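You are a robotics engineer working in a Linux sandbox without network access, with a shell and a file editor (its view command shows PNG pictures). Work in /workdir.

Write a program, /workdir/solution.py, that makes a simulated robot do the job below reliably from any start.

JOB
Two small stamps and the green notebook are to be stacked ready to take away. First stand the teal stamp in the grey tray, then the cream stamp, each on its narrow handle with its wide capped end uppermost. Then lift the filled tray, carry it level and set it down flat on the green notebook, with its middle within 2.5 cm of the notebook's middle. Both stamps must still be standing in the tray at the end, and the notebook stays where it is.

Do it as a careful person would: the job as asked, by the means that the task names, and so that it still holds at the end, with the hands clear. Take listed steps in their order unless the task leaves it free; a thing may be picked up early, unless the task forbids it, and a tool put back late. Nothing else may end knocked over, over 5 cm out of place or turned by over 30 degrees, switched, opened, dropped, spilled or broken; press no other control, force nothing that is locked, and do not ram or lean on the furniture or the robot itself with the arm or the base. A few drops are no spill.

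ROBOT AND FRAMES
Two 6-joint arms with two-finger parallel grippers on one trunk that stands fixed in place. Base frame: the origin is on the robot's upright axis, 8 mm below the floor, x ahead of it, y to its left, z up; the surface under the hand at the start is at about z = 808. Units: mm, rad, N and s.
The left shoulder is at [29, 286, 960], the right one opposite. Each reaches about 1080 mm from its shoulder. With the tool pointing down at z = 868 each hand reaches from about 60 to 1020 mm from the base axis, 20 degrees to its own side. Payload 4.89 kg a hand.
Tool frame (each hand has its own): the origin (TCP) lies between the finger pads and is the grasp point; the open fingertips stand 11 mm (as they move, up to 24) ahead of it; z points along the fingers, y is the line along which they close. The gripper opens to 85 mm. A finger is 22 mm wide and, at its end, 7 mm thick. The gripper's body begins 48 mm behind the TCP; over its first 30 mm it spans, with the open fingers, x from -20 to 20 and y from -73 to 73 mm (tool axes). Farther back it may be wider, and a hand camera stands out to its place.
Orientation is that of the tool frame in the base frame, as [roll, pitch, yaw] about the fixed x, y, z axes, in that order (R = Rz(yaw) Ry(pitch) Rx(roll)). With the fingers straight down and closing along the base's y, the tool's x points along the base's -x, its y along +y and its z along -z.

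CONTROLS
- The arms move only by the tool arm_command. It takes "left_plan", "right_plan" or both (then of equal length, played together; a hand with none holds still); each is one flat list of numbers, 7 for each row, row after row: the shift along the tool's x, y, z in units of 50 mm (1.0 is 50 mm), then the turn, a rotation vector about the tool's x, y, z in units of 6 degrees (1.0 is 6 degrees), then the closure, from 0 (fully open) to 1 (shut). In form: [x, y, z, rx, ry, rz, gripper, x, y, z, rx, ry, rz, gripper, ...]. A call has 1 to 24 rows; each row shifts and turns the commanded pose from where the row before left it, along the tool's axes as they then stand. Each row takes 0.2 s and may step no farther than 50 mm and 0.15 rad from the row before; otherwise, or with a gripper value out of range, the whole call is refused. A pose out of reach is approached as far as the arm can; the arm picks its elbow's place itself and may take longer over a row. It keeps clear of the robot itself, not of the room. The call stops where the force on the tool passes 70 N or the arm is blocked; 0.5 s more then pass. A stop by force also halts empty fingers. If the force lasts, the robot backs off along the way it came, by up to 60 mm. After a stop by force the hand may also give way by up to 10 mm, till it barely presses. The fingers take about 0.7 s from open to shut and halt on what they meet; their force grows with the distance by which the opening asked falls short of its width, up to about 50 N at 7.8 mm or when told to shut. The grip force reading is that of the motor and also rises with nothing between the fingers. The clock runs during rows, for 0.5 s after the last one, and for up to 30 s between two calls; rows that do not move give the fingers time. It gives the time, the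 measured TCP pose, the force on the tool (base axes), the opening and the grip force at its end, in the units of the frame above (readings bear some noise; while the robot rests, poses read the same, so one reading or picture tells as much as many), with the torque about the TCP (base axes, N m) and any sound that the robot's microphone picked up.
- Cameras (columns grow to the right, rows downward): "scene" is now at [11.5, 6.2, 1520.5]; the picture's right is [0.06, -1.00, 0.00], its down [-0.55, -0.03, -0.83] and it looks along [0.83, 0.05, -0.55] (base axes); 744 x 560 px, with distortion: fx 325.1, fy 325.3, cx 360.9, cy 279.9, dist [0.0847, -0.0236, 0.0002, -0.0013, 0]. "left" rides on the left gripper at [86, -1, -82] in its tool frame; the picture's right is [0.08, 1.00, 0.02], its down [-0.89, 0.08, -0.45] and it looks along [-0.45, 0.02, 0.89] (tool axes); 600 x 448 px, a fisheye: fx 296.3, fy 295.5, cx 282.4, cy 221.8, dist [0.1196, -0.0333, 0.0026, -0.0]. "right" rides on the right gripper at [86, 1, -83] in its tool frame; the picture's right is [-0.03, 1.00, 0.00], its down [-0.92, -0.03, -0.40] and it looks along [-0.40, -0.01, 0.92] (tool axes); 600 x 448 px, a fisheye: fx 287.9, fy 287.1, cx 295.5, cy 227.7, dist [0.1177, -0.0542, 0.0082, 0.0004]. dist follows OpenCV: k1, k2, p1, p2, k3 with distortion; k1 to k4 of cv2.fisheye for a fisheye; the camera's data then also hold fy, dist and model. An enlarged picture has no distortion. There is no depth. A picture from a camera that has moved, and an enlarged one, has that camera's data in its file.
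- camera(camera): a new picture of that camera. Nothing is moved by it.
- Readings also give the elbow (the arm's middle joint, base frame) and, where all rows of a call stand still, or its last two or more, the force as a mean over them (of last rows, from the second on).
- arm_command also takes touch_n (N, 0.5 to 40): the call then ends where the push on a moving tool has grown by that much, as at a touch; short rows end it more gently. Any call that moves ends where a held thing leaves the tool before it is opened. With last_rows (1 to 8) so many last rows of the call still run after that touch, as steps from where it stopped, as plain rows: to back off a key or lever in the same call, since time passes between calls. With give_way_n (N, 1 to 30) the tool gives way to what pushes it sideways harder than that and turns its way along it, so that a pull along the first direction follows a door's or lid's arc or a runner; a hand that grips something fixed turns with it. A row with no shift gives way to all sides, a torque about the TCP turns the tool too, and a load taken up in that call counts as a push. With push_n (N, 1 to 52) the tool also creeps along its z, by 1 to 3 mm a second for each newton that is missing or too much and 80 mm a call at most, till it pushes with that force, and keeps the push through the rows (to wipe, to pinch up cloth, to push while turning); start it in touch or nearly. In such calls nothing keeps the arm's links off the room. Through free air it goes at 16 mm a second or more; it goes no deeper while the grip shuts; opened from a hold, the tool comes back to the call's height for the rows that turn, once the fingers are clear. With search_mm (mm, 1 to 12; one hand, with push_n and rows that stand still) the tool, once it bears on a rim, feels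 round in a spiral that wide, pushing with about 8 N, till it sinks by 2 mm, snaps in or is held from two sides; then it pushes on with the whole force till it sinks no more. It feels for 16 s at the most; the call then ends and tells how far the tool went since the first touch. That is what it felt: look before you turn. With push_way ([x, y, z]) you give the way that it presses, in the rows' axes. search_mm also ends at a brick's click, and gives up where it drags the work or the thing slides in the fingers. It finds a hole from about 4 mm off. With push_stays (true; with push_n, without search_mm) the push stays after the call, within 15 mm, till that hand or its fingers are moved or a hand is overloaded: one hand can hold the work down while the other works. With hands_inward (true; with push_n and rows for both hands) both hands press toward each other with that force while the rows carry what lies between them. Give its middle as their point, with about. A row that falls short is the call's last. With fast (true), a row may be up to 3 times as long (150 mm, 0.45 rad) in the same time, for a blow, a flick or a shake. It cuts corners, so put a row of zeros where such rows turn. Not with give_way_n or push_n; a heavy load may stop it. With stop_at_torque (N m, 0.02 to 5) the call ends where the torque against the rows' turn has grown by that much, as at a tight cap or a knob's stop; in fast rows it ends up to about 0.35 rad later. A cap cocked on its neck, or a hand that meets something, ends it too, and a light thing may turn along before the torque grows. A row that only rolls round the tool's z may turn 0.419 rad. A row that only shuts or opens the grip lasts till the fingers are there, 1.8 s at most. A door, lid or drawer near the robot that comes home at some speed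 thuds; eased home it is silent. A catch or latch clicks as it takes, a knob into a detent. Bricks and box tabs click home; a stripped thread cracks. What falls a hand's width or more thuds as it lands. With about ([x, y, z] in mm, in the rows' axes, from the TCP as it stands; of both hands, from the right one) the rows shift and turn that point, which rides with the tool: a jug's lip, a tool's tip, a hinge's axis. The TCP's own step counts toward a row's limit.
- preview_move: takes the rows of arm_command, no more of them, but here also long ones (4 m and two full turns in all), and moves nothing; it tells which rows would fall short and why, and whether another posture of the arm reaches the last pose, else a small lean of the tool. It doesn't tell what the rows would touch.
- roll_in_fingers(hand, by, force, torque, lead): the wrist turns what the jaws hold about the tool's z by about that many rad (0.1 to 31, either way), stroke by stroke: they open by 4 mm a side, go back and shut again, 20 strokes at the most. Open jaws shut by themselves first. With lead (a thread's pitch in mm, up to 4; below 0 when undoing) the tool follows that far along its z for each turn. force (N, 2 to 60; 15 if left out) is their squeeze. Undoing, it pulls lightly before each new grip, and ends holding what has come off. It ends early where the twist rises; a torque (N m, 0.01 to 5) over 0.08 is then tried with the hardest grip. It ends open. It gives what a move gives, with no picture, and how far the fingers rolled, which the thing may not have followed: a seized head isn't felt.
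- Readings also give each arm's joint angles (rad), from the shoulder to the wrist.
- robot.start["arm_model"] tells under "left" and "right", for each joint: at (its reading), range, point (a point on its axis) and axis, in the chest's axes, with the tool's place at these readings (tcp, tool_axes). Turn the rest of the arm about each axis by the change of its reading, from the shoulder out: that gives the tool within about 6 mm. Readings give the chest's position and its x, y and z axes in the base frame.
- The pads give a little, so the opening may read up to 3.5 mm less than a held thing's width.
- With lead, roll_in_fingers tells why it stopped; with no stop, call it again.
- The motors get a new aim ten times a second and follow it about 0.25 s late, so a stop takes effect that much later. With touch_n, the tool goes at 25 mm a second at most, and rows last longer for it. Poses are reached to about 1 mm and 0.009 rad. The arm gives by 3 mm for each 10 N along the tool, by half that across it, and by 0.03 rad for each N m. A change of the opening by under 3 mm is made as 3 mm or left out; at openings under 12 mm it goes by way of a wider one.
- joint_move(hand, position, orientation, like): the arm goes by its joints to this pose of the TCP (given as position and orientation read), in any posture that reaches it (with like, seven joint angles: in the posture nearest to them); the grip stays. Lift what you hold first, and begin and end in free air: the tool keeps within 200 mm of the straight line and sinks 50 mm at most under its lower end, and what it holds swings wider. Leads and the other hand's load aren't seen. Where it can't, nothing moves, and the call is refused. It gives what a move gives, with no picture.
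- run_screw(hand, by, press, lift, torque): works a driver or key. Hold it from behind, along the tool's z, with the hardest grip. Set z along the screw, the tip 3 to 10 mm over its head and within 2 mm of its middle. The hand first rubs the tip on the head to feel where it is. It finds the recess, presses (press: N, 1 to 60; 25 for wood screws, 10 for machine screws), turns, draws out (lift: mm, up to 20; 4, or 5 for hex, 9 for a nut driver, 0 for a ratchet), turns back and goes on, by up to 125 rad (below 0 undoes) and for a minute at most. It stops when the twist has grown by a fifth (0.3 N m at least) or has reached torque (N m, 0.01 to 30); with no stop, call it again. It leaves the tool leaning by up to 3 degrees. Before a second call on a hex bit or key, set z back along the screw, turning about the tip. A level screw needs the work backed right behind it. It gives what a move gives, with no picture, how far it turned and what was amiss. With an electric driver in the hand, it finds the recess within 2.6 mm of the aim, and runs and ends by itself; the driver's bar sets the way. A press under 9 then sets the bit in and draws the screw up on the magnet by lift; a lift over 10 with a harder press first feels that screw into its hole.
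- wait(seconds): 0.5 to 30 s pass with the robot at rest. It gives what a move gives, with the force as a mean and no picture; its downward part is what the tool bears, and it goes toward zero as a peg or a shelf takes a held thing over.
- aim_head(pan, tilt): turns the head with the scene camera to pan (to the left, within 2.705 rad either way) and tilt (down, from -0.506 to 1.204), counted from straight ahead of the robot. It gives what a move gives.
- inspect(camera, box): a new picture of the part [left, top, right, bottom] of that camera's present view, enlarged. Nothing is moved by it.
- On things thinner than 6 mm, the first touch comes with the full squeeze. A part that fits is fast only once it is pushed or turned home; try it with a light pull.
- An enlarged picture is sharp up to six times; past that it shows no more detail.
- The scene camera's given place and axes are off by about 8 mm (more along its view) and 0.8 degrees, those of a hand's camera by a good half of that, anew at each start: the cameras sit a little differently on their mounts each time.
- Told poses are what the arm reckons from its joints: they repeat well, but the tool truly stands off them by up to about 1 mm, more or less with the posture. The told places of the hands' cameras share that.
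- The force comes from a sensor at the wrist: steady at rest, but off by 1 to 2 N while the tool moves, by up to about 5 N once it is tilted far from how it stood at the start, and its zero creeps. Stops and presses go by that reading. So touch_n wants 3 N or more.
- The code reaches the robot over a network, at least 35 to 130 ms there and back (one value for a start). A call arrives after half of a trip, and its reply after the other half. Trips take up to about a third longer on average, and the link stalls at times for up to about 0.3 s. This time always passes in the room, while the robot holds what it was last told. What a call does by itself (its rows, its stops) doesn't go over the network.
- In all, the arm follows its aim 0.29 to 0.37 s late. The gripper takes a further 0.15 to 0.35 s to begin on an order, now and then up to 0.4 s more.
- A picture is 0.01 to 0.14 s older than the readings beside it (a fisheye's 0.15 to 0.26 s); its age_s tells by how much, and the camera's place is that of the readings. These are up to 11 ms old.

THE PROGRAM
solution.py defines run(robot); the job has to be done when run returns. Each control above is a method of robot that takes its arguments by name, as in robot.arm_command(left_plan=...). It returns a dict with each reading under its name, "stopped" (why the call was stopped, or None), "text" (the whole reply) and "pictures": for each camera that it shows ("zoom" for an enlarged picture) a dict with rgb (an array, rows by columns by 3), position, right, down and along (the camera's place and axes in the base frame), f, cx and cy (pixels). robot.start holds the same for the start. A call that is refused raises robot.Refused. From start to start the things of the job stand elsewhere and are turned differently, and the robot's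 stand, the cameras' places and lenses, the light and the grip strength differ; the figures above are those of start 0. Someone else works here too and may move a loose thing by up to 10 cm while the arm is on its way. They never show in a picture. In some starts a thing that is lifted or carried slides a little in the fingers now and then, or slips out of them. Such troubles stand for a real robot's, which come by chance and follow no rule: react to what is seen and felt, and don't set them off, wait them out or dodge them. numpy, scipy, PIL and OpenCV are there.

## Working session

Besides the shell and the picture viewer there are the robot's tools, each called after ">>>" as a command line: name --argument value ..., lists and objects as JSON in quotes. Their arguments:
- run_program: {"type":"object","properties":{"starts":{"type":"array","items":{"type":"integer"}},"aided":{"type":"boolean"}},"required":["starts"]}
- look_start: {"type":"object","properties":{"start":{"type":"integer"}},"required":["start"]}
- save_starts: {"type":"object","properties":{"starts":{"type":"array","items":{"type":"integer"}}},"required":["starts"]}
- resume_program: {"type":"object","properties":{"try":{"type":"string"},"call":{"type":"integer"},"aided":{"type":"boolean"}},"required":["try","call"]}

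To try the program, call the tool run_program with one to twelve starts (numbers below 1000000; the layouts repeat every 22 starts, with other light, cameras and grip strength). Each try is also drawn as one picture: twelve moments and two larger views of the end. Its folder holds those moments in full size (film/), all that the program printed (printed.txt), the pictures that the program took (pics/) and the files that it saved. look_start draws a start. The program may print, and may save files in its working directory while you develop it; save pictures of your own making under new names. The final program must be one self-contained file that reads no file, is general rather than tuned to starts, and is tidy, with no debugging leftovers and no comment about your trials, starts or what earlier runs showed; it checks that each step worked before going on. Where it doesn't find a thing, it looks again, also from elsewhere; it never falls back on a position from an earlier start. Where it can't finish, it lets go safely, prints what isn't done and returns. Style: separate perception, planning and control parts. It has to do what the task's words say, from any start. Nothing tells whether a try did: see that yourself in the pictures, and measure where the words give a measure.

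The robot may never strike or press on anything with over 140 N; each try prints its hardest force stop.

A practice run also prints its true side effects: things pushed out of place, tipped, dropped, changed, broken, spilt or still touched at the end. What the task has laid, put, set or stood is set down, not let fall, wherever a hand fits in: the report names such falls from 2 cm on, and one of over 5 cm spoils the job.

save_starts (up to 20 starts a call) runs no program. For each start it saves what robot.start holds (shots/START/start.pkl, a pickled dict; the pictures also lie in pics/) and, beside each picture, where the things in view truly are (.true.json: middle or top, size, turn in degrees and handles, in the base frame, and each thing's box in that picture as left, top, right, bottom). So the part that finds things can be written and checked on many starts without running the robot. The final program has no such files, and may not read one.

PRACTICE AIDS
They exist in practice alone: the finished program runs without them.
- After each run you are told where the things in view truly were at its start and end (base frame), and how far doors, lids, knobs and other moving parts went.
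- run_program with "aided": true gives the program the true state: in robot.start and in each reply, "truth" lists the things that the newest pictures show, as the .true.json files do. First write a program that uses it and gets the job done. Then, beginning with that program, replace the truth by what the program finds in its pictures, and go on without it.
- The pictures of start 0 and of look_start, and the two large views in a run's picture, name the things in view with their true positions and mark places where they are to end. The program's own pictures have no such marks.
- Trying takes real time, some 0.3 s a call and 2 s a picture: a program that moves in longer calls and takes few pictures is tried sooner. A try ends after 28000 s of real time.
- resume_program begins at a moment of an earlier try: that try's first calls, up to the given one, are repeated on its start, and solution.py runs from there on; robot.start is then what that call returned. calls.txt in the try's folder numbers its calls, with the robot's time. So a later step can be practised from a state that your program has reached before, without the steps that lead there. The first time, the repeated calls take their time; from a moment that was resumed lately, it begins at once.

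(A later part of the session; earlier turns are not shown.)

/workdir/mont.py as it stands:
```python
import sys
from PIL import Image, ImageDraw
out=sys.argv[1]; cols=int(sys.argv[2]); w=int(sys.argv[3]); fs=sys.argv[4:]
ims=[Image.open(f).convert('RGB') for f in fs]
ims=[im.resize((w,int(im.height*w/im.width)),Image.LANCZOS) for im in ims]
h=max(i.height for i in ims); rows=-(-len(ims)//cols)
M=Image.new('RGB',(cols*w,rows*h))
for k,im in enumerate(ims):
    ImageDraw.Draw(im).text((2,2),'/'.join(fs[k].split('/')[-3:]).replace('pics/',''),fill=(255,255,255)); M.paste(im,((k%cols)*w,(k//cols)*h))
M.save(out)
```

View /workdir/my/m.png

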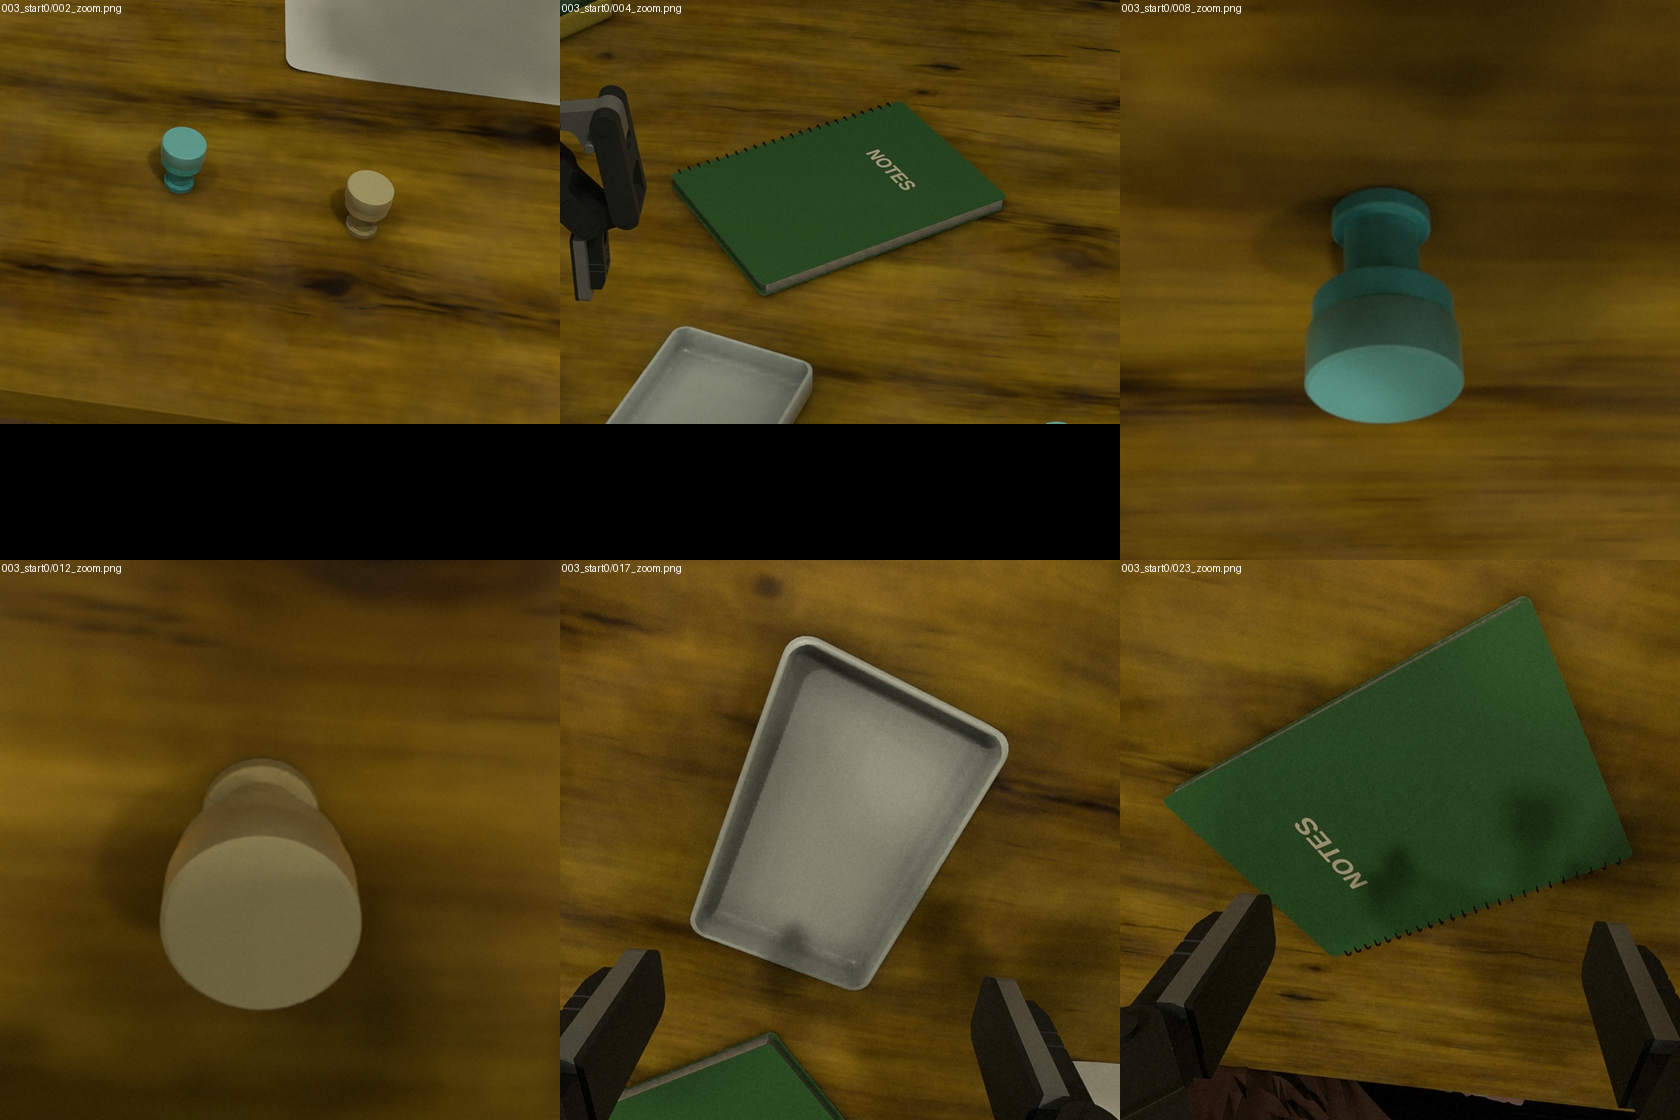

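```bash
cd /workdir && cat > solution.py <<'E'
import numpy as np, cv2, pickle
from scipy.spatial.transform import Rotation as Rot
DOWN=np.diag([-1.,1,-1])
UP=np.array([0,0,1.])
def att(heading,tilt):
    return Rot.from_euler('yz',[-tilt,heading]).as_matrix()@DOWN
class Hand:
    def __init__(s,robot,side):
        s.robot=robot; s.side=side; s.r=robot.start; s.sync(); s.open=85.; s.last=''
    def sync(s):
        s.p=np.array(s.r[s.side+'_position']); s.R=Rot.from_euler('xyz',s.r[s.side+'_orientation']).as_matrix()
    def send(s,poses,tag,**kw):
        for k in range(0,len(poses),24):
            plan=[]
            for p,R,w in poses[k:k+24]:
                plan+=list(s.R.T@(p-s.p)/50)+list(Rot.from_matrix(s.R.T@R).as_rotvec()/np.radians(6))+[1-w/85]
                s.p,s.R,s.open=p,R,w
            s.r=r=s.robot.arm_command(**{s.side+'_plan':[float(v) for v in plan]},**kw)
            h=s.side
            e=Rot.from_matrix(s.R.T@Rot.from_euler('xyz',r[h+'_orientation']).as_matrix()).as_rotvec()
            print(f"{r['time_s']:5.1f} {tag:8s} {r[h+'_position']} err {np.round(r[h+'_position']-s.p,1)} {np.round(e,3)} F {r[h+'_contact_force']} T {r[h+'_ft_torque']} w {r[h+'_grip_width']} gf {r[h+'_finger_force']}", r['stopped'] or '', [l for l in r['text'].split('\n') if not l.startswith(('left','right','time','chest','head'))] or '')
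            T=truth(r); t=' | '.join(f"{n[:5]} {T[n]['centre']} y{T[n]['yaw']} t{T[n]['tilt']}" for n in ('teal stamp','cream stamp','grey stamp tray','green notebook') if n in T)
            if t!=s.last: print('        ',t); s.last=t
            if r['stopped']: s.sync(); return False
        return True
    def move(s,p,R=None,w=None,speed=150,tag='move',**kw):
        p=np.array(p,float); R=s.R if R is None else R; w=s.open if w is None else w
        rv=Rot.from_matrix(s.R.T@R).as_rotvec()
        n=int(max(2,np.ceil(1.57*np.linalg.norm(p-s.p)/(speed*.2)),np.ceil(1.57*np.linalg.norm(rv)/.13)))
        u=(1-np.cos(np.pi*np.arange(1,n+1)/n))/2
        return s.send([(s.p+(p-s.p)*t,s.R@Rot.from_rotvec(rv*t).as_matrix(),w) for t in u],tag,**kw)
    def touch(s,depth,step=1.,n=3):
        k=int(np.ceil(depth/step))
        return not s.send([(s.p-UP*step*(i+1),s.R,s.open) for i in range(k)],'touch',touch_n=n)
    def grip(s,w,step=6):
        k=int(np.ceil(abs(w-s.open)/step))
        s.send([(s.p,s.R,x) for x in list(np.linspace(s.open,w,k+1)[1:])+[w,w]],'grip')
def truth(r): return {t['name']:t for t in r['truth'] if 'centre' in t}
def run(robot):
    L=Hand(robot,'left'); Rr=Hand(robot,'right')
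    Rr.move([480,-520,1120],speed=230)
    T=truth(Rr.r); z0=T['teal stamp']['foot_top_z'][0]
    L.r=Rr.r
    def tray():
        t=truth(L.r)['grey stamp tray']; return np.array(t['centre'][:2]+[z0]),np.radians(t['yaw']+90)
    for name,off in (('teal stamp',36),('cream stamp',-36)):
        pos=lambda: np.array(truth(L.r)[name]['centre'][:2]+[z0])
        R=att(-.5,np.radians(15))
        for k in range(3):
            c=pos(); g=c+UP*30-R[:,2]*11
            L.move(g+UP*60,R,60,speed=220,tag='hover')
            if np.linalg.norm(pos()-c)>3: continue
            L.move(g,speed=80,tag='down')
            if np.linalg.norm(pos()-c)<3: break
            L.move(g+UP*60)
        L.grip(21)
        if not L.move(g+UP*34,speed=60,tag='lift'): return
        for k in range(2):
            tc,ty=tray(); d=tc+off*np.array([np.cos(ty),np.sin(ty),0]); R=att(ty,np.radians(15))
            g=d+UP*30-R[:,2]*11
            if not L.move(g+UP*34,R,speed=120,tag='carry'): return
        L.move(g+UP*9,speed=50,tag='lower')
        L.touch(10,.7)
        L.grip(44)
        L.move(L.p+UP*60,speed=80,tag='up')
    tilt=np.radians(30)
    for k in range(3):
        tc,ty=tray(); R=att(ty,tilt); u=np.array([np.cos(ty),np.sin(ty),0]); v=np.cross(UP,u)
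        tip=tc+48.5*v-15*u+UP*(6+11*np.sin(tilt)); g=tip-24*R[:,2]
        L.move(g+UP*60,R,24,tag='hover')
        if np.linalg.norm(tray()[0]-tc)<3: break
    L.move(g,speed=60,tag='down')
    robot.camera(camera='left')
    L.grip(0,4)
    if not L.move(g+UP*26,speed=40,tag='lift'): return
    robot.camera(camera='left')
    rel=R.T@(tc-g)
    nb=np.array(truth(robot.camera(camera='scene')).get('green notebook',T['green notebook'])['centre'][:2]+[z0])
    R=att(np.arctan2(nb[1]-420,nb[0]-60)+.1,tilt); g=nb-R@rel
    if not L.move(g+UP*26,R,speed=90,tag='carry'): return
    L.move(g+UP*17,speed=30,tag='lower')
    L.touch(10,.7)
    L.grip(22,4)
    L.move(L.p+UP*60-20*R[:,2],speed=60,tag='up')
    robot.camera(camera='left')
E
```

```text
(no output)
```

>>> run_program --starts '[0,3]' --aided true

```text
start 0: the program ran to its end; ended at 69 s after 26 calls; force stops 0; side effects: stamp teal tipped; picture: runs/004_start0/film.png
truly, at the start (base frame, mm): teal stamp middle [664.0, -119.0, 824.0], turned -97.0 degrees; grey stamp tray top [677.0, 102.0, 812.0], turned -110.0 degrees; cream stamp middle [637.0, -223.0, 824.0], turned -94.0 degrees; grey stamp tray middle [677.0, 102.0, 819.0], turned -110.0 degrees; green notebook middle [939.0, 26.0, 814.0], turned -147.0 degrees; cream stamp cap middle [637.0, -223.0, 838.0], turned -94.0 degrees; teal stamp cap middle [664.0, -119.0, 838.0], turned -97.0 degrees; stamped sheet middle [855.0, -316.0, 808.0], its own corners [[770.0, -199.0, 810.0], [741.0, -410.0, 808.0], [944.0, -435.0, 811.0], [968.0, -222.0, 808.0]], 100% lying open; violet ink pad lid middle [777.0, -536.0, 820.0], turned to -0.0 degrees (shut 0.0, open 178.0); violet ink pad middle [776.0, -537.0, 813.0], turned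 -142.0 degrees
truly, at the end (base frame, mm): teal stamp middle [731.0, 97.0, 824.0], turned -18.0 degrees; grey stamp tray top [677.0, 102.0, 812.0], turned -109.0 degrees; cream stamp middle [641.0, 116.0, 828.0], turned -88.0 degrees; grey stamp tray middle [677.0, 102.0, 819.0], turned -109.0 degrees; green notebook middle [939.0, 26.0, 814.0], turned -147.0 degrees; cream stamp cap middle [641.0, 116.0, 842.0], turned -88.0 degrees; teal stamp cap middle [736.0, 110.0, 825.0], turned -18.0 degrees; blank white sheet middle [901.0, 356.0, 808.0], its own corners [[831.0, 464.0, 811.0], [823.0, 254.0, 811.0], [970.0, 248.0, 808.0], [979.0, 458.0, 808.0]], 100% lying open; violet ink pad lid middle [777.0, -536.0, 820.0], turned to -0.0 degrees (shut 0.0, open 178.0); violet ink pad middle [776.0, -537.0, 813.0], turned -142.0 degrees
truly, parts that move: violet ink pad lid turns from 0 (shut) to 178 (open) degrees: -0 at the start, -0 to -0 on the way, -0 at the end
grey  [677.0, 102.0, 819.0] y-110.0 t0 | green [939.0, 26.0, 814.0] y-147.0 t0
 46.2 carry    [640.0, 115.7, 882.4] err [-0.5  0.4 -0.2] [ 0.002 -0.     0.001] F [0.6, -0.1, -0.3] T [0.03, 0.06, 0.01] w 25.5 gf 20.3  
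 47.9 lower    [640.8, 115.9, 857.5] err [ 0.3  0.6 -0.1] [ 0.002 -0.     0.001] F [0.7, -0.5, -0.2] T [0.09, 0.07, 0.02] w 25.5 gf 20.6  
         teal  [711.0, 90.0, 828.0] y-88.0 t0 | cream [643.0, 115.0, 831.0] y-85.0 t0 | grey  [677.0, 102.0, 819.0] y-110.0 t0 | green [939.0, 26.0, 814.0] y-147.0 t0
 50.4 touch    [640.4, 115.8, 853.9] err [-0.1  0.5  6.8] [ 0.002 -0.     0.001] F [0.3, 0.0, 1.0] T [0.0, 0.02, 0.01] w 25.5 gf 20.7 stopped in row 10 (left hand): the force on the tool changed by as much as was asked; the commanded pose now lies on the row's line, as far along as the tool got ["stopped in row 10 (left hand): the force on the tool changed by as much as was asked; the commanded pose now lies on the row's line, as far along as the tool got"]
         teal  [711.0, 90.0, 828.0] y-88.0 t0 | cream [643.0, 115.0, 828.0] y-85.0 t0 | grey  [677.0, 102.0, 819.0] y-110.0 t0 | green [939.0, 26.0, 814.0] y-147.0 t0
 53.2 grip     [640.3, 115.9, 853.9] err [-0.1  0.1  0. ] [0. 0. 0.] F [0.1, -0.4, 0.0] T [0.06, 0.01, 0.03] w 44.5 gf 0.0  
 55.2 up       [640.2, 115.9, 913.9] err [-0.2  0.1  0. ] [0. 0. 0.] F [0.3, -0.2, -0.9] T [0.03, 0.01, -0.02] w 44.5 gf 0.0  
 56.8 hover    [667.8, 156.9, 900.5] err [-0.4  0.1  0.2] [0.    0.005 0.001] F [-0.1, -0.1, -1.0] T [-0.01, -0.13, 0.02] w 23.5 gf 0.0  
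 59.2 down     [668.0, 156.5, 839.9] err [-0.2 -0.3 -0.4] [0.    0.007 0.001] F [-0.4, 0.4, -0.5] T [-0.03, -0.12, 0.03] w 23.5 gf 0.1  
 67.0 grip     [668.1, 156.5, 840.1] err [-0.1 -0.3 -0.2] [-0.001  0.004  0.001] F [0.3, 0.0, -0.6] T [-0.01, -0.03, 0.02] w 2.7 gf 8.7  
         teal  [711.0, 90.0, 828.0] y-89.0 t0 | cream [643.0, 115.0, 828.0] y-85.0 t0 | grey  [677.0, 102.0, 819.0] y-110.0 t0 | green [939.0, 26.0, 814.0] y-147.0 t0
 69.1 lift     [668.3, 156.6, 865.9] err [ 0.1 -0.2 -0.4] [-0.001  0.004  0.001] F [-0.3, -0.5, -0.6] T [0.07, -0.1, 0.03] w 0.0 gf 38.7 stopped in row 6 (left hand): the held thing left the tool; the commanded pose is now the measured one ['stopped in row 6 (left hand): the held thing left the tool; the commanded pose is now the measured one']
         teal  [731.0, 97.0, 824.0] y-18.0 t86 | cream [641.0, 116.0, 828.0] y-88.0 t0 | grey  [677.0, 102.0, 819.0] y-109.0 t0 | green [939.0, 26.0, 814.0] y-147.0 t0

start 3: the program ran to its end; ended at 80 s after 35 calls; force stops 0; side effects: none; picture: runs/004_start3/film.png
truly, at the start (base frame, mm): teal stamp middle [666.0, -43.0, 817.0], turned -83.0 degrees; grey stamp tray top [731.0, 171.0, 805.0], turned -70.0 degrees; cream stamp middle [683.0, -154.0, 817.0], turned -94.0 degrees; grey stamp tray middle [731.0, 171.0, 812.0], turned -70.0 degrees; green notebook middle [1050.0, 72.0, 807.0], turned -21.0 degrees; cream stamp cap middle [683.0, -154.0, 831.0], turned -94.0 degrees; teal stamp cap middle [666.0, -43.0, 831.0], turned -83.0 degrees; stamped sheet middle [886.0, -214.0, 801.0], its own corners [[787.0, -109.0, 803.0], [785.0, -321.0, 801.0], [990.0, -321.0, 804.0], [987.0, -106.0, 801.0]], 100% lying open
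truly, at the end (base frame, mm): teal stamp middle [1086.0, 66.0, 834.0], turned -68.0 degrees; grey stamp tray top [1051.0, 74.0, 818.0], turned -104.0 degrees; cream stamp middle [1015.0, 83.0, 834.0], turned -79.0 degrees; grey stamp tray middle [1051.0, 74.0, 825.0], turned -104.0 degrees; green notebook middle [1050.0, 72.0, 807.0], turned -21.0 degrees; cream stamp cap middle [1015.0, 83.0, 848.0], turned -79.0 degrees; teal stamp cap middle [1086.0, 66.0, 848.0], turned -68.0 degrees; sponge middle [1136.0, 409.0, 817.0]; red ink pad lid middle [1007.0, 441.0, 813.0], turned to -0.0 degrees (shut 0.0, open 178.0); red ink pad middle [1008.0, 441.0, 806.0], turned -37.0 degrees; pink duster middle [1334.0, 271.0, 745.0], its own corners [[1337.0, 352.0, 753.0], [1332.0, 219.0, 742.0], [1320.0, 189.0, 730.0], [1316.0, 339.0, 731.0]], 14% lying open; stamped sheet middle [886.0, -214.0, 801.0], its own corners [[787.0, -109.0, 803.0], [785.0, -321.0, 801.0], [990.0, -321.0, 804.0], [987.0, -106.0, 801.0]], 100% lying open; blank white sheet middle [848.0, 459.0, 801.0], its own corners [[765.0, 557.0, 804.0], [783.0, 348.0, 804.0], [930.0, 360.0, 801.0], [913.0, 570.0, 801.0]], 100% lying open
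truly, parts that move: red ink pad lid turns from 0 (shut) to 178 (open) degrees: -0 at the start, -0 to -0 on the way, -0 at the end; violet ink pad lid turns from 0 (shut) to 178 (open) degrees: -0 at the start, -0 to -0 on the way, -0 at the end
0.8 0. ] [ 0.001  0.002 -0.001] F [1.3, 0.8, 0.2] T [-0.08, 0.2, 0.02] w 24.5 gf 0.1  
 60.6 grip     [689.1, 207.8, 833.3] err [0.1 0.5 0. ] [-0.005 -0.     0.005] F [0.5, 0.8, 0.6] T [-0.13, 0.15, -0.02] w 2.8 gf 58.1  
         teal  [764.0, 185.0, 821.0] y-35.0 t0 | cream [696.0, 160.0, 821.0] y-45.0 t0 | grey  [731.0, 172.0, 812.0] y-70.0 t0 | green [1050.0, 72.0, 807.0] y-21.0 t0
 62.5 lift     [690.0, 208.0, 859.4] err [1.  0.7 0.1] [-0.006 -0.     0.005] F [1.0, 1.1, -1.0] T [-0.09, 0.15, -0.01] w 2.8 gf 58.5  
         teal  [765.0, 185.0, 846.0] y-34.0 t0 | cream [697.0, 160.0, 847.0] y-45.0 t0 | grey  [732.0, 173.0, 837.0] y-70.0 t0 | green [1050.0, 72.0, 807.0] y-21.0 t0
 68.2 carry    [985.0, 138.1, 858.4] err [ 0.5  0.6 -0.9] [-0.003  0.007  0.001] F [0.2, 0.2, 0.4] T [0.04, 0.13, 0.02] w 2.8 gf 58.4  
         teal  [1040.0, 82.0, 845.0] y-63.0 t1 | cream [968.0, 93.0, 846.0] y-74.0 t1 | grey  [1005.0, 87.0, 836.0] y-99.0 t1 | green [1050.0, 72.0, 807.0] y-21.0 t0
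 70.5 carry    [1035.3, 126.6, 857.4] err [ 0.1  1.1 -1.9] [0.    0.004 0.001] F [0.1, 0.3, 0.8] T [0.05, 0.15, 0.03] w 2.8 gf 58.7  
         teal  [1085.0, 66.0, 845.0] y-68.0 t0 | cream [1015.0, 83.0, 845.0] y-79.0 t0 | grey  [1050.0, 74.0, 836.0] y-103.0 t0 | green [1050.0, 72.0, 807.0] y-21.0 t0
 71.7 lower    [1035.3, 126.4, 849.4] err [ 0.1  0.9 -0.9] [0.    0.002 0.001] F [0.8, 0.1, 0.3] T [0.06, 0.2, 0.03] w 2.8 gf 58.2  
         teal  [1085.0, 66.0, 836.0] y-68.0 t0 | cream [1015.0, 83.0, 837.0] y-79.0 t0 | grey  [1051.0, 74.0, 828.0] y-103.0 t0 | green [1050.0, 72.0, 807.0] y-21.0 t0
 74.1 touch    [1035.7, 126.8, 846.3] err [0.5 1.3 6.5] [ 0.001 -0.     0.001] F [-0.3, 0.3, 1.3] T [0.02, 0.01, 0.05] w 2.8 gf 58.2 stopped in row 9 (left hand): the force on the tool changed by as much as was asked; the commanded pose now lies on the row's line, as far along as the tool got ["stopped in row 9 (left hand): the force on the tool changed by as much as was asked; the commanded pose now lies on the row's line, as far along as the tool got"]
         teal  [1086.0, 66.0, 834.0] y-68.0 t0 | cream [1015.0, 83.0, 834.0] y-79.0 t0 | grey  [1051.0, 74.0, 825.0] y-104.0 t0 | green [1050.0, 72.0, 807.0] y-21.0 t0
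 76.5 grip     [1035.7, 126.8, 846.2] err [ 0.   0.  -0.1] [-0.001 -0.001 -0.   ] F [0.2, 0.2, 1.0] T [0.04, 0.13, 0.05] w 21.7 gf 0.1  
 79.4 up       [1025.8, 129.2, 923.8] err [-0.2  0.   0.2] [-0.001 -0.001 -0.   ] F [0.7, 0.5, 0.7] T [-0.01, 0.16, -0.01] w 21.7 gf 0.1
```

```bash
cd /workdir && cut -c1-220 runs/004_start0/printed.txt; grep grip runs/004_start3/printed.txt | cut -c1-200; ls runs/004_start0/pics;  python3 mont.py my/m.png 2 700 $(ls runs/004_start0/pics/*left.png | tail -1) $(ls runs/004_start3/pics/*left.png | tail -3)
```

```text
  2.4 move     [480.3, -519.7, 1120.4] err [0.3 0.3 0.4] [-0.002 -0.     0.   ] F [0.4, 0.1, 0.6] T [-0.02, 0.05, 0.01] w 85.3 gf 0.1  
         teal  [664.0, -119.0, 824.0] y-97.0 t0 | cream [637.0, -223.0, 824.0] y-94.0 t0 | grey  [677.0, 102.0, 819.0] y-110.0 t0 | green [939.0, 26.0, 814.0] y-147.0 t0
  5.8 hover    [661.7, -117.0, 908.3] err [ 0.2  0.6 -0.3] [-0.003 -0.     0.001] F [0.6, 0.0, -0.5] T [0.0, 0.05, -0.03] w 60.5 gf 0.0  
         teal  [664.0, -119.0, 824.0] y-97.0 t0 | cream [637.0, -223.0, 824.0] y-94.0 t0 | grey  [677.0, 102.0, 819.0] y-110.0 t0 | green [939.0, 26.0, 814.0] y-147.0 t0
  7.8 down     [661.9, -117.2, 848.6] err [ 0.4  0.4 -0. ] [-0.004 -0.001 -0.   ] F [0.4, -0.6, 0.1] T [0.07, 0.05, 0.03] w 60.5 gf 0.1  
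 12.7 grip     [661.9, -117.2, 848.6] err [ 0.4  0.4 -0. ] [-0.004 -0.001 -0.   ] F [0.6, -0.5, 0.2] T [0.06, 0.08, 0.03] w 25.5 gf 19.4  
         teal  [665.0, -118.0, 824.0] y-97.0 t0 | cream [637.0, -223.0, 824.0] y-94.0 t0 | grey  [677.0, 102.0, 819.0] y-110.0 t0 | green [939.0, 26.0, 814.0] y-147.0 t0
 14.5 lift     [661.6, -116.9, 882.7] err [0.1 0.7 0.1] [-0.004 -0.001 -0.   ] F [-0.2, 0.0, -1.2] T [-0.01, -0.07, -0.01] w 25.5 gf 19.7  
         teal  [664.0, -118.0, 858.0] y-97.0 t0 | cream [637.0, -223.0, 824.0] y-94.0 t0 | grey  [677.0, 102.0, 819.0] y-110.0 t0 | green [939.0, 26.0, 814.0] y-147.0 t0
 18.1 carry    [708.5, 90.9, 882.8] err [0.3 0.2 0.2] [-0.003 -0.     0.001] F [-0.3, -0.4, -0.1] T [0.06, -0.08, 0.01] w 25.5 gf 20.0  
         teal  [711.0, 90.0, 858.0] y-88.0 t0 | cream [637.0, -223.0, 824.0] y-94.0 t0 | grey  [677.0, 102.0, 819.0] y-110.0 t0 | green [939.0, 26.0, 814.0] y-147.0 t0
 19.3 carry    [708.5, 90.7, 882.7] err [0.3 0.  0.1] [-0.003 -0.     0.001] F [-0.1, -0.3, 0.1] T [0.05, -0.04, 0.01] w 25.5 gf 19.9  
 20.9 lower    [708.6, 90.8, 858.1] err [0.4 0.1 0.5] [-0.003 -0.002  0.001] F [-0.2, -0.6, -0.9] T [0.06, -0.06, 0.03] w 25.5 gf 20.0  
         teal  [711.0, 90.0, 833.0] y-88.0 t0 | cream [637.0, -223.0, 824.0] y-94.0 t0 | grey  [677.0, 102.0, 819.0] y-110.0 t0 | green [939.0, 26.0, 814.0] y-147.0 t0
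 23.7 touch    [708.4, 91.0, 852.6] err [0.2 0.3 5.5] [-0.003 -0.     0.001] F [0.0, 0.0, 1.5] T [0.0, 0.01, -0.01] w 25.5 gf 19.6 stopped in row 11 (left hand): the force on the tool changed by as much as was asked; the
         teal  [711.0, 90.0, 828.0] y-88.0 t0 | cream [637.0, -223.0, 824.0] y-94.0 t0 | grey  [677.0, 102.0, 819.0] y-110.0 t0 | green [939.0, 26.0, 814.0] y-147.0 t0
 26.3 grip     [708.4, 91.0, 852.6] err [0. 0. 0.] [0. 0. 0.] F [0.4, -0.1, 0.4] T [0.02, 0.04, 0.02] w 44.5 gf 0.1  
 28.4 up       [708.4, 91.1, 912.7] err [0.  0.1 0.1] [0. 0. 0.] F [-0.3, 0.1, -1.0] T [-0.01, -0.09, -0.01] w 44.5 gf 0.2  
 31.6 hover    [634.1, -221.8, 908.7] err [-0.4 -0.2  0.1] [ 0.005  0.002 -0.002] F [1.2, 0.2, -0.4] T [-0.04, 0.15, -0.06] w 60.5 gf 0.0  
 33.6 down     [634.4, -221.8, 849.8] err [-0.1 -0.2  1.2] [ 0.006 -0.    -0.002] F [0.3, 0.1, 0.2] T [0.01, 0.03, 0.01] w 60.5 gf 0.0  
 37.8 grip     [634.3, -221.8, 849.8] err [-0.2 -0.2  1.2] [ 0.006 -0.    -0.002] F [0.4, 0.3, 0.1] T [-0.02, 0.03, -0.01] w 25.5 gf 21.2  
 39.6 lift     [635.3, -221.5, 883.6] err [0.8 0.1 1. ] [ 0.006 -0.    -0.002] F [0.2, 0.1, 0.0] T [-0.01, 0.0, -0.02] w 25.5 gf 20.7  
         teal  [711.0, 90.0, 828.0] y-88.0 t0 | cream [638.0, -223.0, 858.0] y-94.0 t0 | grey  [677.0, 102.0, 819.0] y-110.0 t0 | green [939.0, 26.0, 814.0] y-147.0 t0
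 45.0 carry    [640.1, 115.7, 882.4] err [-0.4  0.4 -0.2] [ 0.002 -0.     0.001] F [0.7, 0.2, -0.1] T [-0.02, 0.07, -0.01] w 25.5 gf 20.7  
         teal  [711.0, 90.0, 828.0] y-88.0 t0 | cream [643.0, 115.0, 856.0] y-85.0 t0 | grey  [677.0, 102.0, 819.0] y-110.0 t0 | green [939.0, 26.0, 814.0] y-147.0 t0
 46.2 carry    [640.0, 115.7, 882.4] err [-0.5  0.4 -0.2] [ 0.002 -0.     0.001] F [0.6, -0.1, -0.3] T [0.03, 0.06, 0.01] w 25.5 gf 20.3  
 47.9 lower    [640.8, 115.9, 857.5] err [ 0.3  0.6 -0.1] [ 0.002 -0.     0.001] F [0.7, -0.5, -0.2] T [0.09, 0.07, 0.02] w 25.5 gf 20.6  
         teal  [711.0, 90.0, 828.0] y-88.0 t0 | cream [643.0, 115.0, 831.0] y-85.0 t0 | grey  [677.0, 102.0, 819.0] y-110.0 t0 | green [939.0, 26.0, 814.0] y-147.0 t0
 50.4 touch    [640.4, 115.8, 853.9] err [-0.1  0.5  6.8] [ 0.002 -0.     0.001] F [0.3, 0.0, 1.0] T [0.0, 0.02, 0.01] w 25.5 gf 20.7 stopped in row 10 (left hand): the force on the tool changed by as much as was asked; 
         teal  [711.0, 90.0, 828.0] y-88.0 t0 | cream [643.0, 115.0, 828.0] y-85.0 t0 | grey  [677.0, 102.0, 819.0] y-110.0 t0 | green [939.0, 26.0, 814.0] y-147.0 t0
 53.2 grip     [640.3, 115.9, 853.9] err [-0.1  0.1  0. ] [0. 0. 0.] F [0.1, -0.4, 0.0] T [0.06, 0.01, 0.03] w 44.5 gf 0.0  
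 55.2 up       [640.2, 115.9, 913.9] err [-0.2  0.1  0. ] [0. 0. 0.] F [0.3, -0.2, -0.9] T [0.03, 0.01, -0.02] w 44.5 gf 0.0  
 56.8 hover    [667.8, 156.9, 900.5] err [-0.4  0.1  0.2] [0.    0.005 0.001] F [-0.1, -0.1, -1.0] T [-0.01, -0.13, 0.02] w 23.5 gf 0.0  
 59.2 down     [668.0, 156.5, 839.9] err [-0.2 -0.3 -0.4] [0.    0.007 0.001] F [-0.4, 0.4, -0.5] T [-0.03, -0.12, 0.03] w 23.5 gf 0.1  
 67.0 grip     [668.1, 156.5, 840.1] err [-0.1 -0.3 -0.2] [-0.001  0.004  0.001] F [0.3, 0.0, -0.6] T [-0.01, -0.03, 0.02] w 2.7 gf 8.7  
         teal  [711.0, 90.0, 828.0] y-89.0 t0 | cream [643.0, 115.0, 828.0] y-85.0 t0 | grey  [677.0, 102.0, 819.0] y-110.0 t0 | green [939.0, 26.0, 814.0] y-147.0 t0
 69.1 lift     [668.3, 156.6, 865.9] err [ 0.1 -0.2 -0.4] [-0.001  0.004  0.001] F [-0.3, -0.5, -0.6] T [0.07, -0.1, 0.03] w 0.0 gf 38.7 stopped in row 6 (left hand): the held thing left the tool; the commanded pose is n
         teal  [731.0, 97.0, 824.0] y-18.0 t86 | cream [641.0, 116.0, 828.0] y-88.0 t0 | grey  [677.0, 102.0, 819.0] y-109.0 t0 | green [939.0, 26.0, 814.0] y-147.0 t0
 12.1 grip     [663.8, -42.0, 842.5] err [ 0.3 -0.4  0.9] [0.    0.002 0.003] F [-0.2, -0.6, 0.8] T [0.11, 0.02, 0.05] w 25.9 gf 40.0  
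 25.4 grip     [762.5, 181.8, 846.3] err [0. 0. 0.] [0. 0. 0.] F [0.8, 0.6, 0.1] T [-0.05, 0.11, 0.02] w 44.1 gf 0.1  
 36.5 grip     [681.3, -152.4, 840.7] err [ 0.8  0.2 -0.9] [ 0.     0.002 -0.004] F [-0.2, -0.5, 1.4] T [0.11, 0.03, 0.06] w 25.5 gf 30.5  
 50.9 grip     [693.7, 157.5, 845.0] err [0.1 0.  0. ] [0. 0. 0.] F [0.6, 1.0, 0.7] T [-0.11, 0.12, 0.02] w 44.4 gf 0.0  
 60.6 grip     [689.1, 207.8, 833.3] err [0.1 0.5 0. ] [-0.005 -0.     0.005] F [0.5, 0.8, 0.6] T [-0.13, 0.15, -0.02] w 2.8 gf 58.1  
 76.5 grip     [1035.7, 126.8, 846.2] err [ 0.   0.  -0.1] [-0.001 -0.001 -0.   ] F [0.2, 0.2, 1.0] T [0.04, 0.13, 0.05] w 21.7 gf 0.1  
000_left.json
000_left.png
000_right.json
000_right.png
000_scene.json
000_scene.png
033_left.json
033_left.png
```

View /workdir/my/m.png

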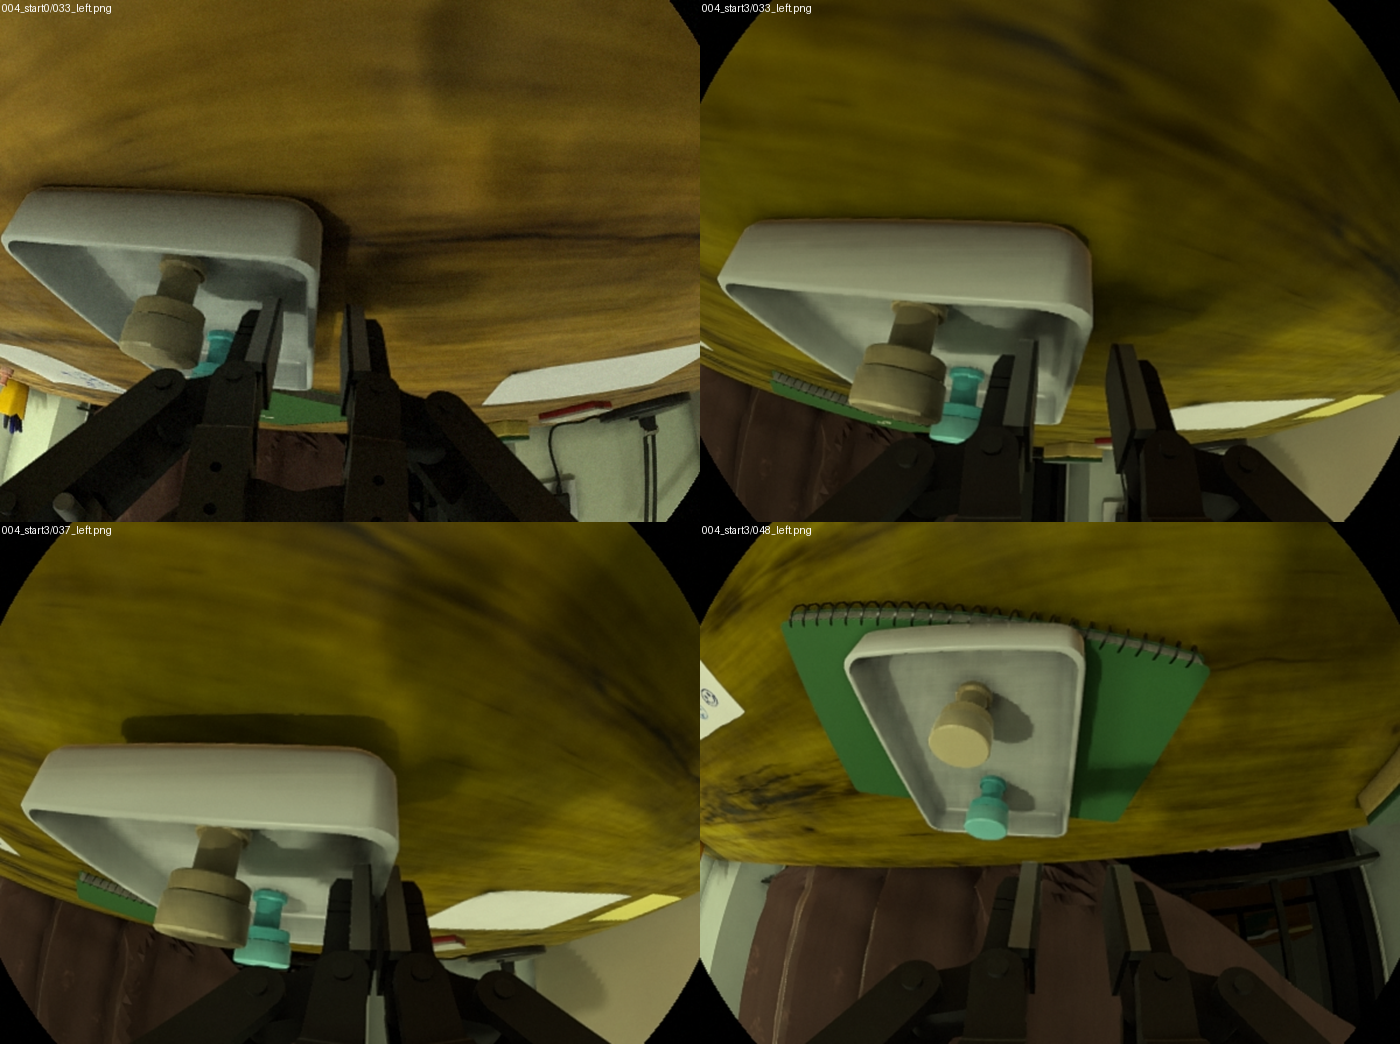

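View /workdir/runs/004_start0/film.png

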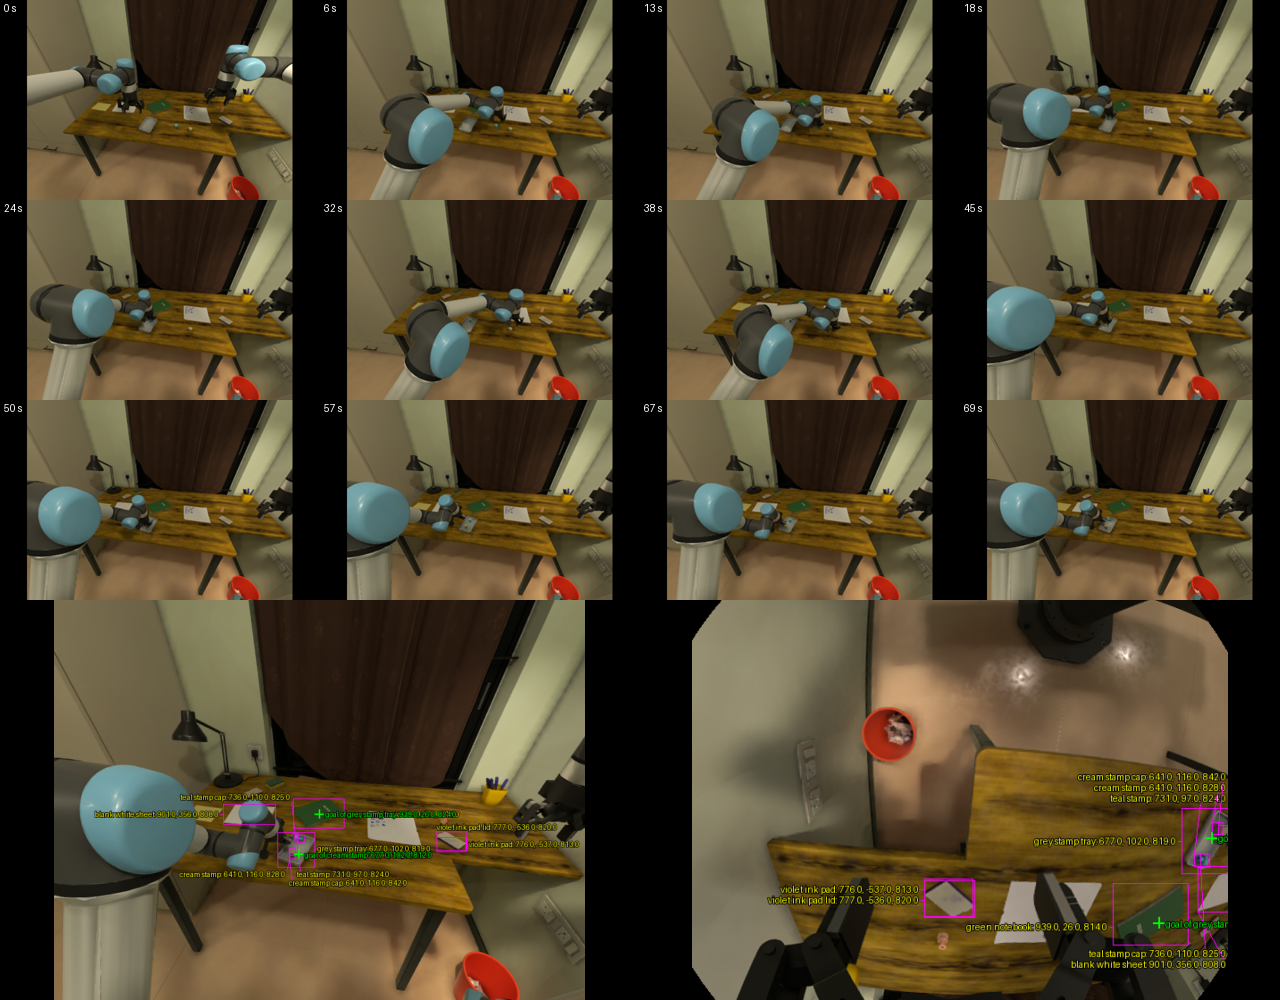

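```bash
cd /workdir && cp solution.py aided1.py && tail -5 runs/004_start0/calls.txt && python3 - <<'E'
s=open('/workdir/aided1.py').read()
s=s[:s.index('def run(')]+'''
def run(robot):
    L=Hand(robot,'left'); L.open=24
    L.grip(0,30)
    L.grip(0,30)
    L.grip(24,30)
    L.grip(0,4)
    L.grip(0,30)
    L.grip(24,30)
    L.grip(0,12)
    L.grip(0,30)
    for k in range(5):
        L.move(L.p+UP*5,speed=20,tag='lift')
    for k in range(4):
        L.move(L.p+np.array([0,100*(-1)**k,0]),speed=60,tag='carry')
'''
open('/workdir/solution.py','w').write(s)
E
```

```text
22 56.8 s arm_command
23 59.2 s arm_command
24 59.4 s camera
25 67.0 s arm_command
26 69.1 s arm_command
```

>>> resume_program --try "004_start0" --call 24 --aided true

```text
start 0: the program ran to its end; ended at 94 s after 17 calls; force stops 0; side effects: stamp tray is still touched; picture: runs/005_start0/film.png
truly, at the start (base frame, mm): teal stamp middle [664.0, -119.0, 824.0], turned -97.0 degrees; grey stamp tray top [677.0, 102.0, 812.0], turned -110.0 degrees; cream stamp middle [637.0, -223.0, 824.0], turned -94.0 degrees; grey stamp tray middle [677.0, 102.0, 819.0], turned -110.0 degrees; green notebook middle [939.0, 26.0, 814.0], turned -147.0 degrees; cream stamp cap middle [637.0, -223.0, 838.0], turned -94.0 degrees; teal stamp cap middle [664.0, -119.0, 838.0], turned -97.0 degrees; stamped sheet middle [855.0, -316.0, 808.0], its own corners [[770.0, -199.0, 810.0], [741.0, -410.0, 808.0], [944.0, -435.0, 811.0], [968.0, -222.0, 808.0]], 100% lying open; violet ink pad lid middle [777.0, -536.0, 820.0], turned to -0.0 degrees (shut 0.0, open 178.0); violet ink pad middle [776.0, -537.0, 813.0], turned -142.0 degrees
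truly, at the end (base frame, mm): teal stamp middle [710.0, 91.0, 850.0], turned -88.0 degrees; grey stamp tray top [676.0, 103.0, 835.0], turned -110.0 degrees; cream stamp middle [642.0, 116.0, 852.0], turned -85.0 degrees; grey stamp tray middle [676.0, 103.0, 842.0], turned -110.0 degrees; green notebook middle [939.0, 26.0, 814.0], turned -147.0 degrees; cream stamp cap middle [642.0, 115.0, 866.0], turned -85.0 degrees; teal stamp cap middle [711.0, 90.0, 864.0], turned -88.0 degrees; blank white sheet middle [901.0, 356.0, 808.0], its own corners [[831.0, 464.0, 811.0], [823.0, 254.0, 811.0], [970.0, 248.0, 808.0], [979.0, 458.0, 808.0]], 100% lying open; violet ink pad lid middle [777.0, -536.0, 820.0], turned to -0.0 degrees (shut 0.0, open 178.0); violet ink pad middle [776.0, -537.0, 813.0], turned -142.0 degrees
truly, parts that move: violet ink pad lid turns from 0 (shut) to 178 (open) degrees: -0 at the start, -0 to -0 on the way, -0 at the end; red ink pad lid turns from 0 (shut) to 178 (open) degrees: -0 at the start, -0 to -0 on the way, -0 at the end
0] y-110.0 t0 | green [939.0, 26.0, 814.0] y-147.0 t0
 76.2 lift     [667.9, 156.7, 850.1] err [-0.2  0.1  0.2] [-0.003 -0.009 -0.   ] F [0.4, -0.1, -2.1] T [-0.01, -0.08, 0.0] w 2.7 gf 44.5  
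         teal  [711.0, 90.0, 838.0] y-89.0 t0 | cream [642.0, 115.0, 838.0] y-85.0 t0 | grey  [677.0, 102.0, 829.0] y-110.0 t0 | green [939.0, 26.0, 814.0] y-147.0 t0
 77.4 lift     [668.0, 156.7, 854.8] err [-0.1  0.1 -0.1] [-0.003 -0.009 -0.   ] F [0.4, -0.4, -1.5] T [0.05, -0.06, 0.01] w 2.7 gf 44.3  
         teal  [711.0, 90.0, 842.0] y-88.0 t0 | cream [642.0, 115.0, 842.0] y-85.0 t0 | grey  [677.0, 102.0, 833.0] y-110.0 t0 | green [939.0, 26.0, 814.0] y-147.0 t0
 78.6 lift     [667.9, 156.8, 859.9] err [-0.2  0.2  0. ] [-0.003 -0.009 -0.   ] F [0.5, -0.3, -1.2] T [0.06, 0.0, -0.01] w 2.7 gf 44.4  
         teal  [711.0, 90.0, 848.0] y-88.0 t0 | cream [642.0, 115.0, 848.0] y-85.0 t0 | grey  [677.0, 102.0, 839.0] y-110.0 t0 | green [939.0, 26.0, 814.0] y-147.0 t0
 79.8 lift     [667.2, 156.9, 864.9] err [-0.9  0.3  0. ] [-0.003 -0.009 -0.   ] F [0.1, 0.0, -1.5] T [0.03, -0.09, 0.0] w 2.7 gf 44.7  
         teal  [710.0, 90.0, 852.0] y-88.0 t0 | cream [642.0, 115.0, 852.0] y-85.0 t0 | grey  [676.0, 102.0, 843.0] y-110.0 t0 | green [939.0, 26.0, 814.0] y-147.0 t0
 83.4 carry    [667.2, 257.1, 864.3] err [-0.9  0.5 -0.6] [-0.003 -0.009 -0.   ] F [0.0, 0.7, -1.0] T [-0.07, -0.09, -0.05] w 2.7 gf 44.7  
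         teal  [710.0, 190.0, 852.0] y-88.0 t0 | cream [642.0, 216.0, 852.0] y-85.0 t0 | grey  [676.0, 202.0, 843.0] y-110.0 t0 | green [939.0, 26.0, 814.0] y-147.0 t0
 87.0 carry    [667.4, 157.1, 864.6] err [-0.7  0.5 -0.3] [ 0.002 -0.011 -0.003] F [0.4, 0.9, -2.0] T [-0.12, -0.07, -0.06] w 2.7 gf 44.8  
         teal  [711.0, 90.0, 853.0] y-88.0 t0 | cream [642.0, 116.0, 852.0] y-85.0 t0 | grey  [676.0, 102.0, 844.0] y-110.0 t0 | green [939.0, 26.0, 814.0] y-147.0 t0
 90.6 carry    [666.8, 256.5, 864.4] err [-1.3 -0.1 -0.5] [ 0.002 -0.011 -0.003] F [1.2, -0.8, -0.8] T [0.14, 0.07, 0.02] w 2.7 gf 44.5  
         teal  [710.0, 190.0, 849.0] y-88.0 t2 | cream [642.0, 215.0, 851.0] y-85.0 t2 | grey  [676.0, 202.0, 841.0] y-110.0 t2 | green [939.0, 26.0, 814.0] y-147.0 t0
 94.2 carry    [667.3, 157.2, 865.1] err [-0.8  0.6  0.2] [ 0.002 -0.011 -0.003] F [0.0, 0.2, -0.4] T [0.04, -0.01, 0.0] w 2.7 gf 44.8  
         teal  [710.0, 91.0, 850.0] y-88.0 t2 | cream [642.0, 116.0, 852.0] y-85.0 t2 | grey  [676.0, 103.0, 842.0] y-110.0 t2 | green [939.0, 26.0, 814.0] y-147.0 t0
```

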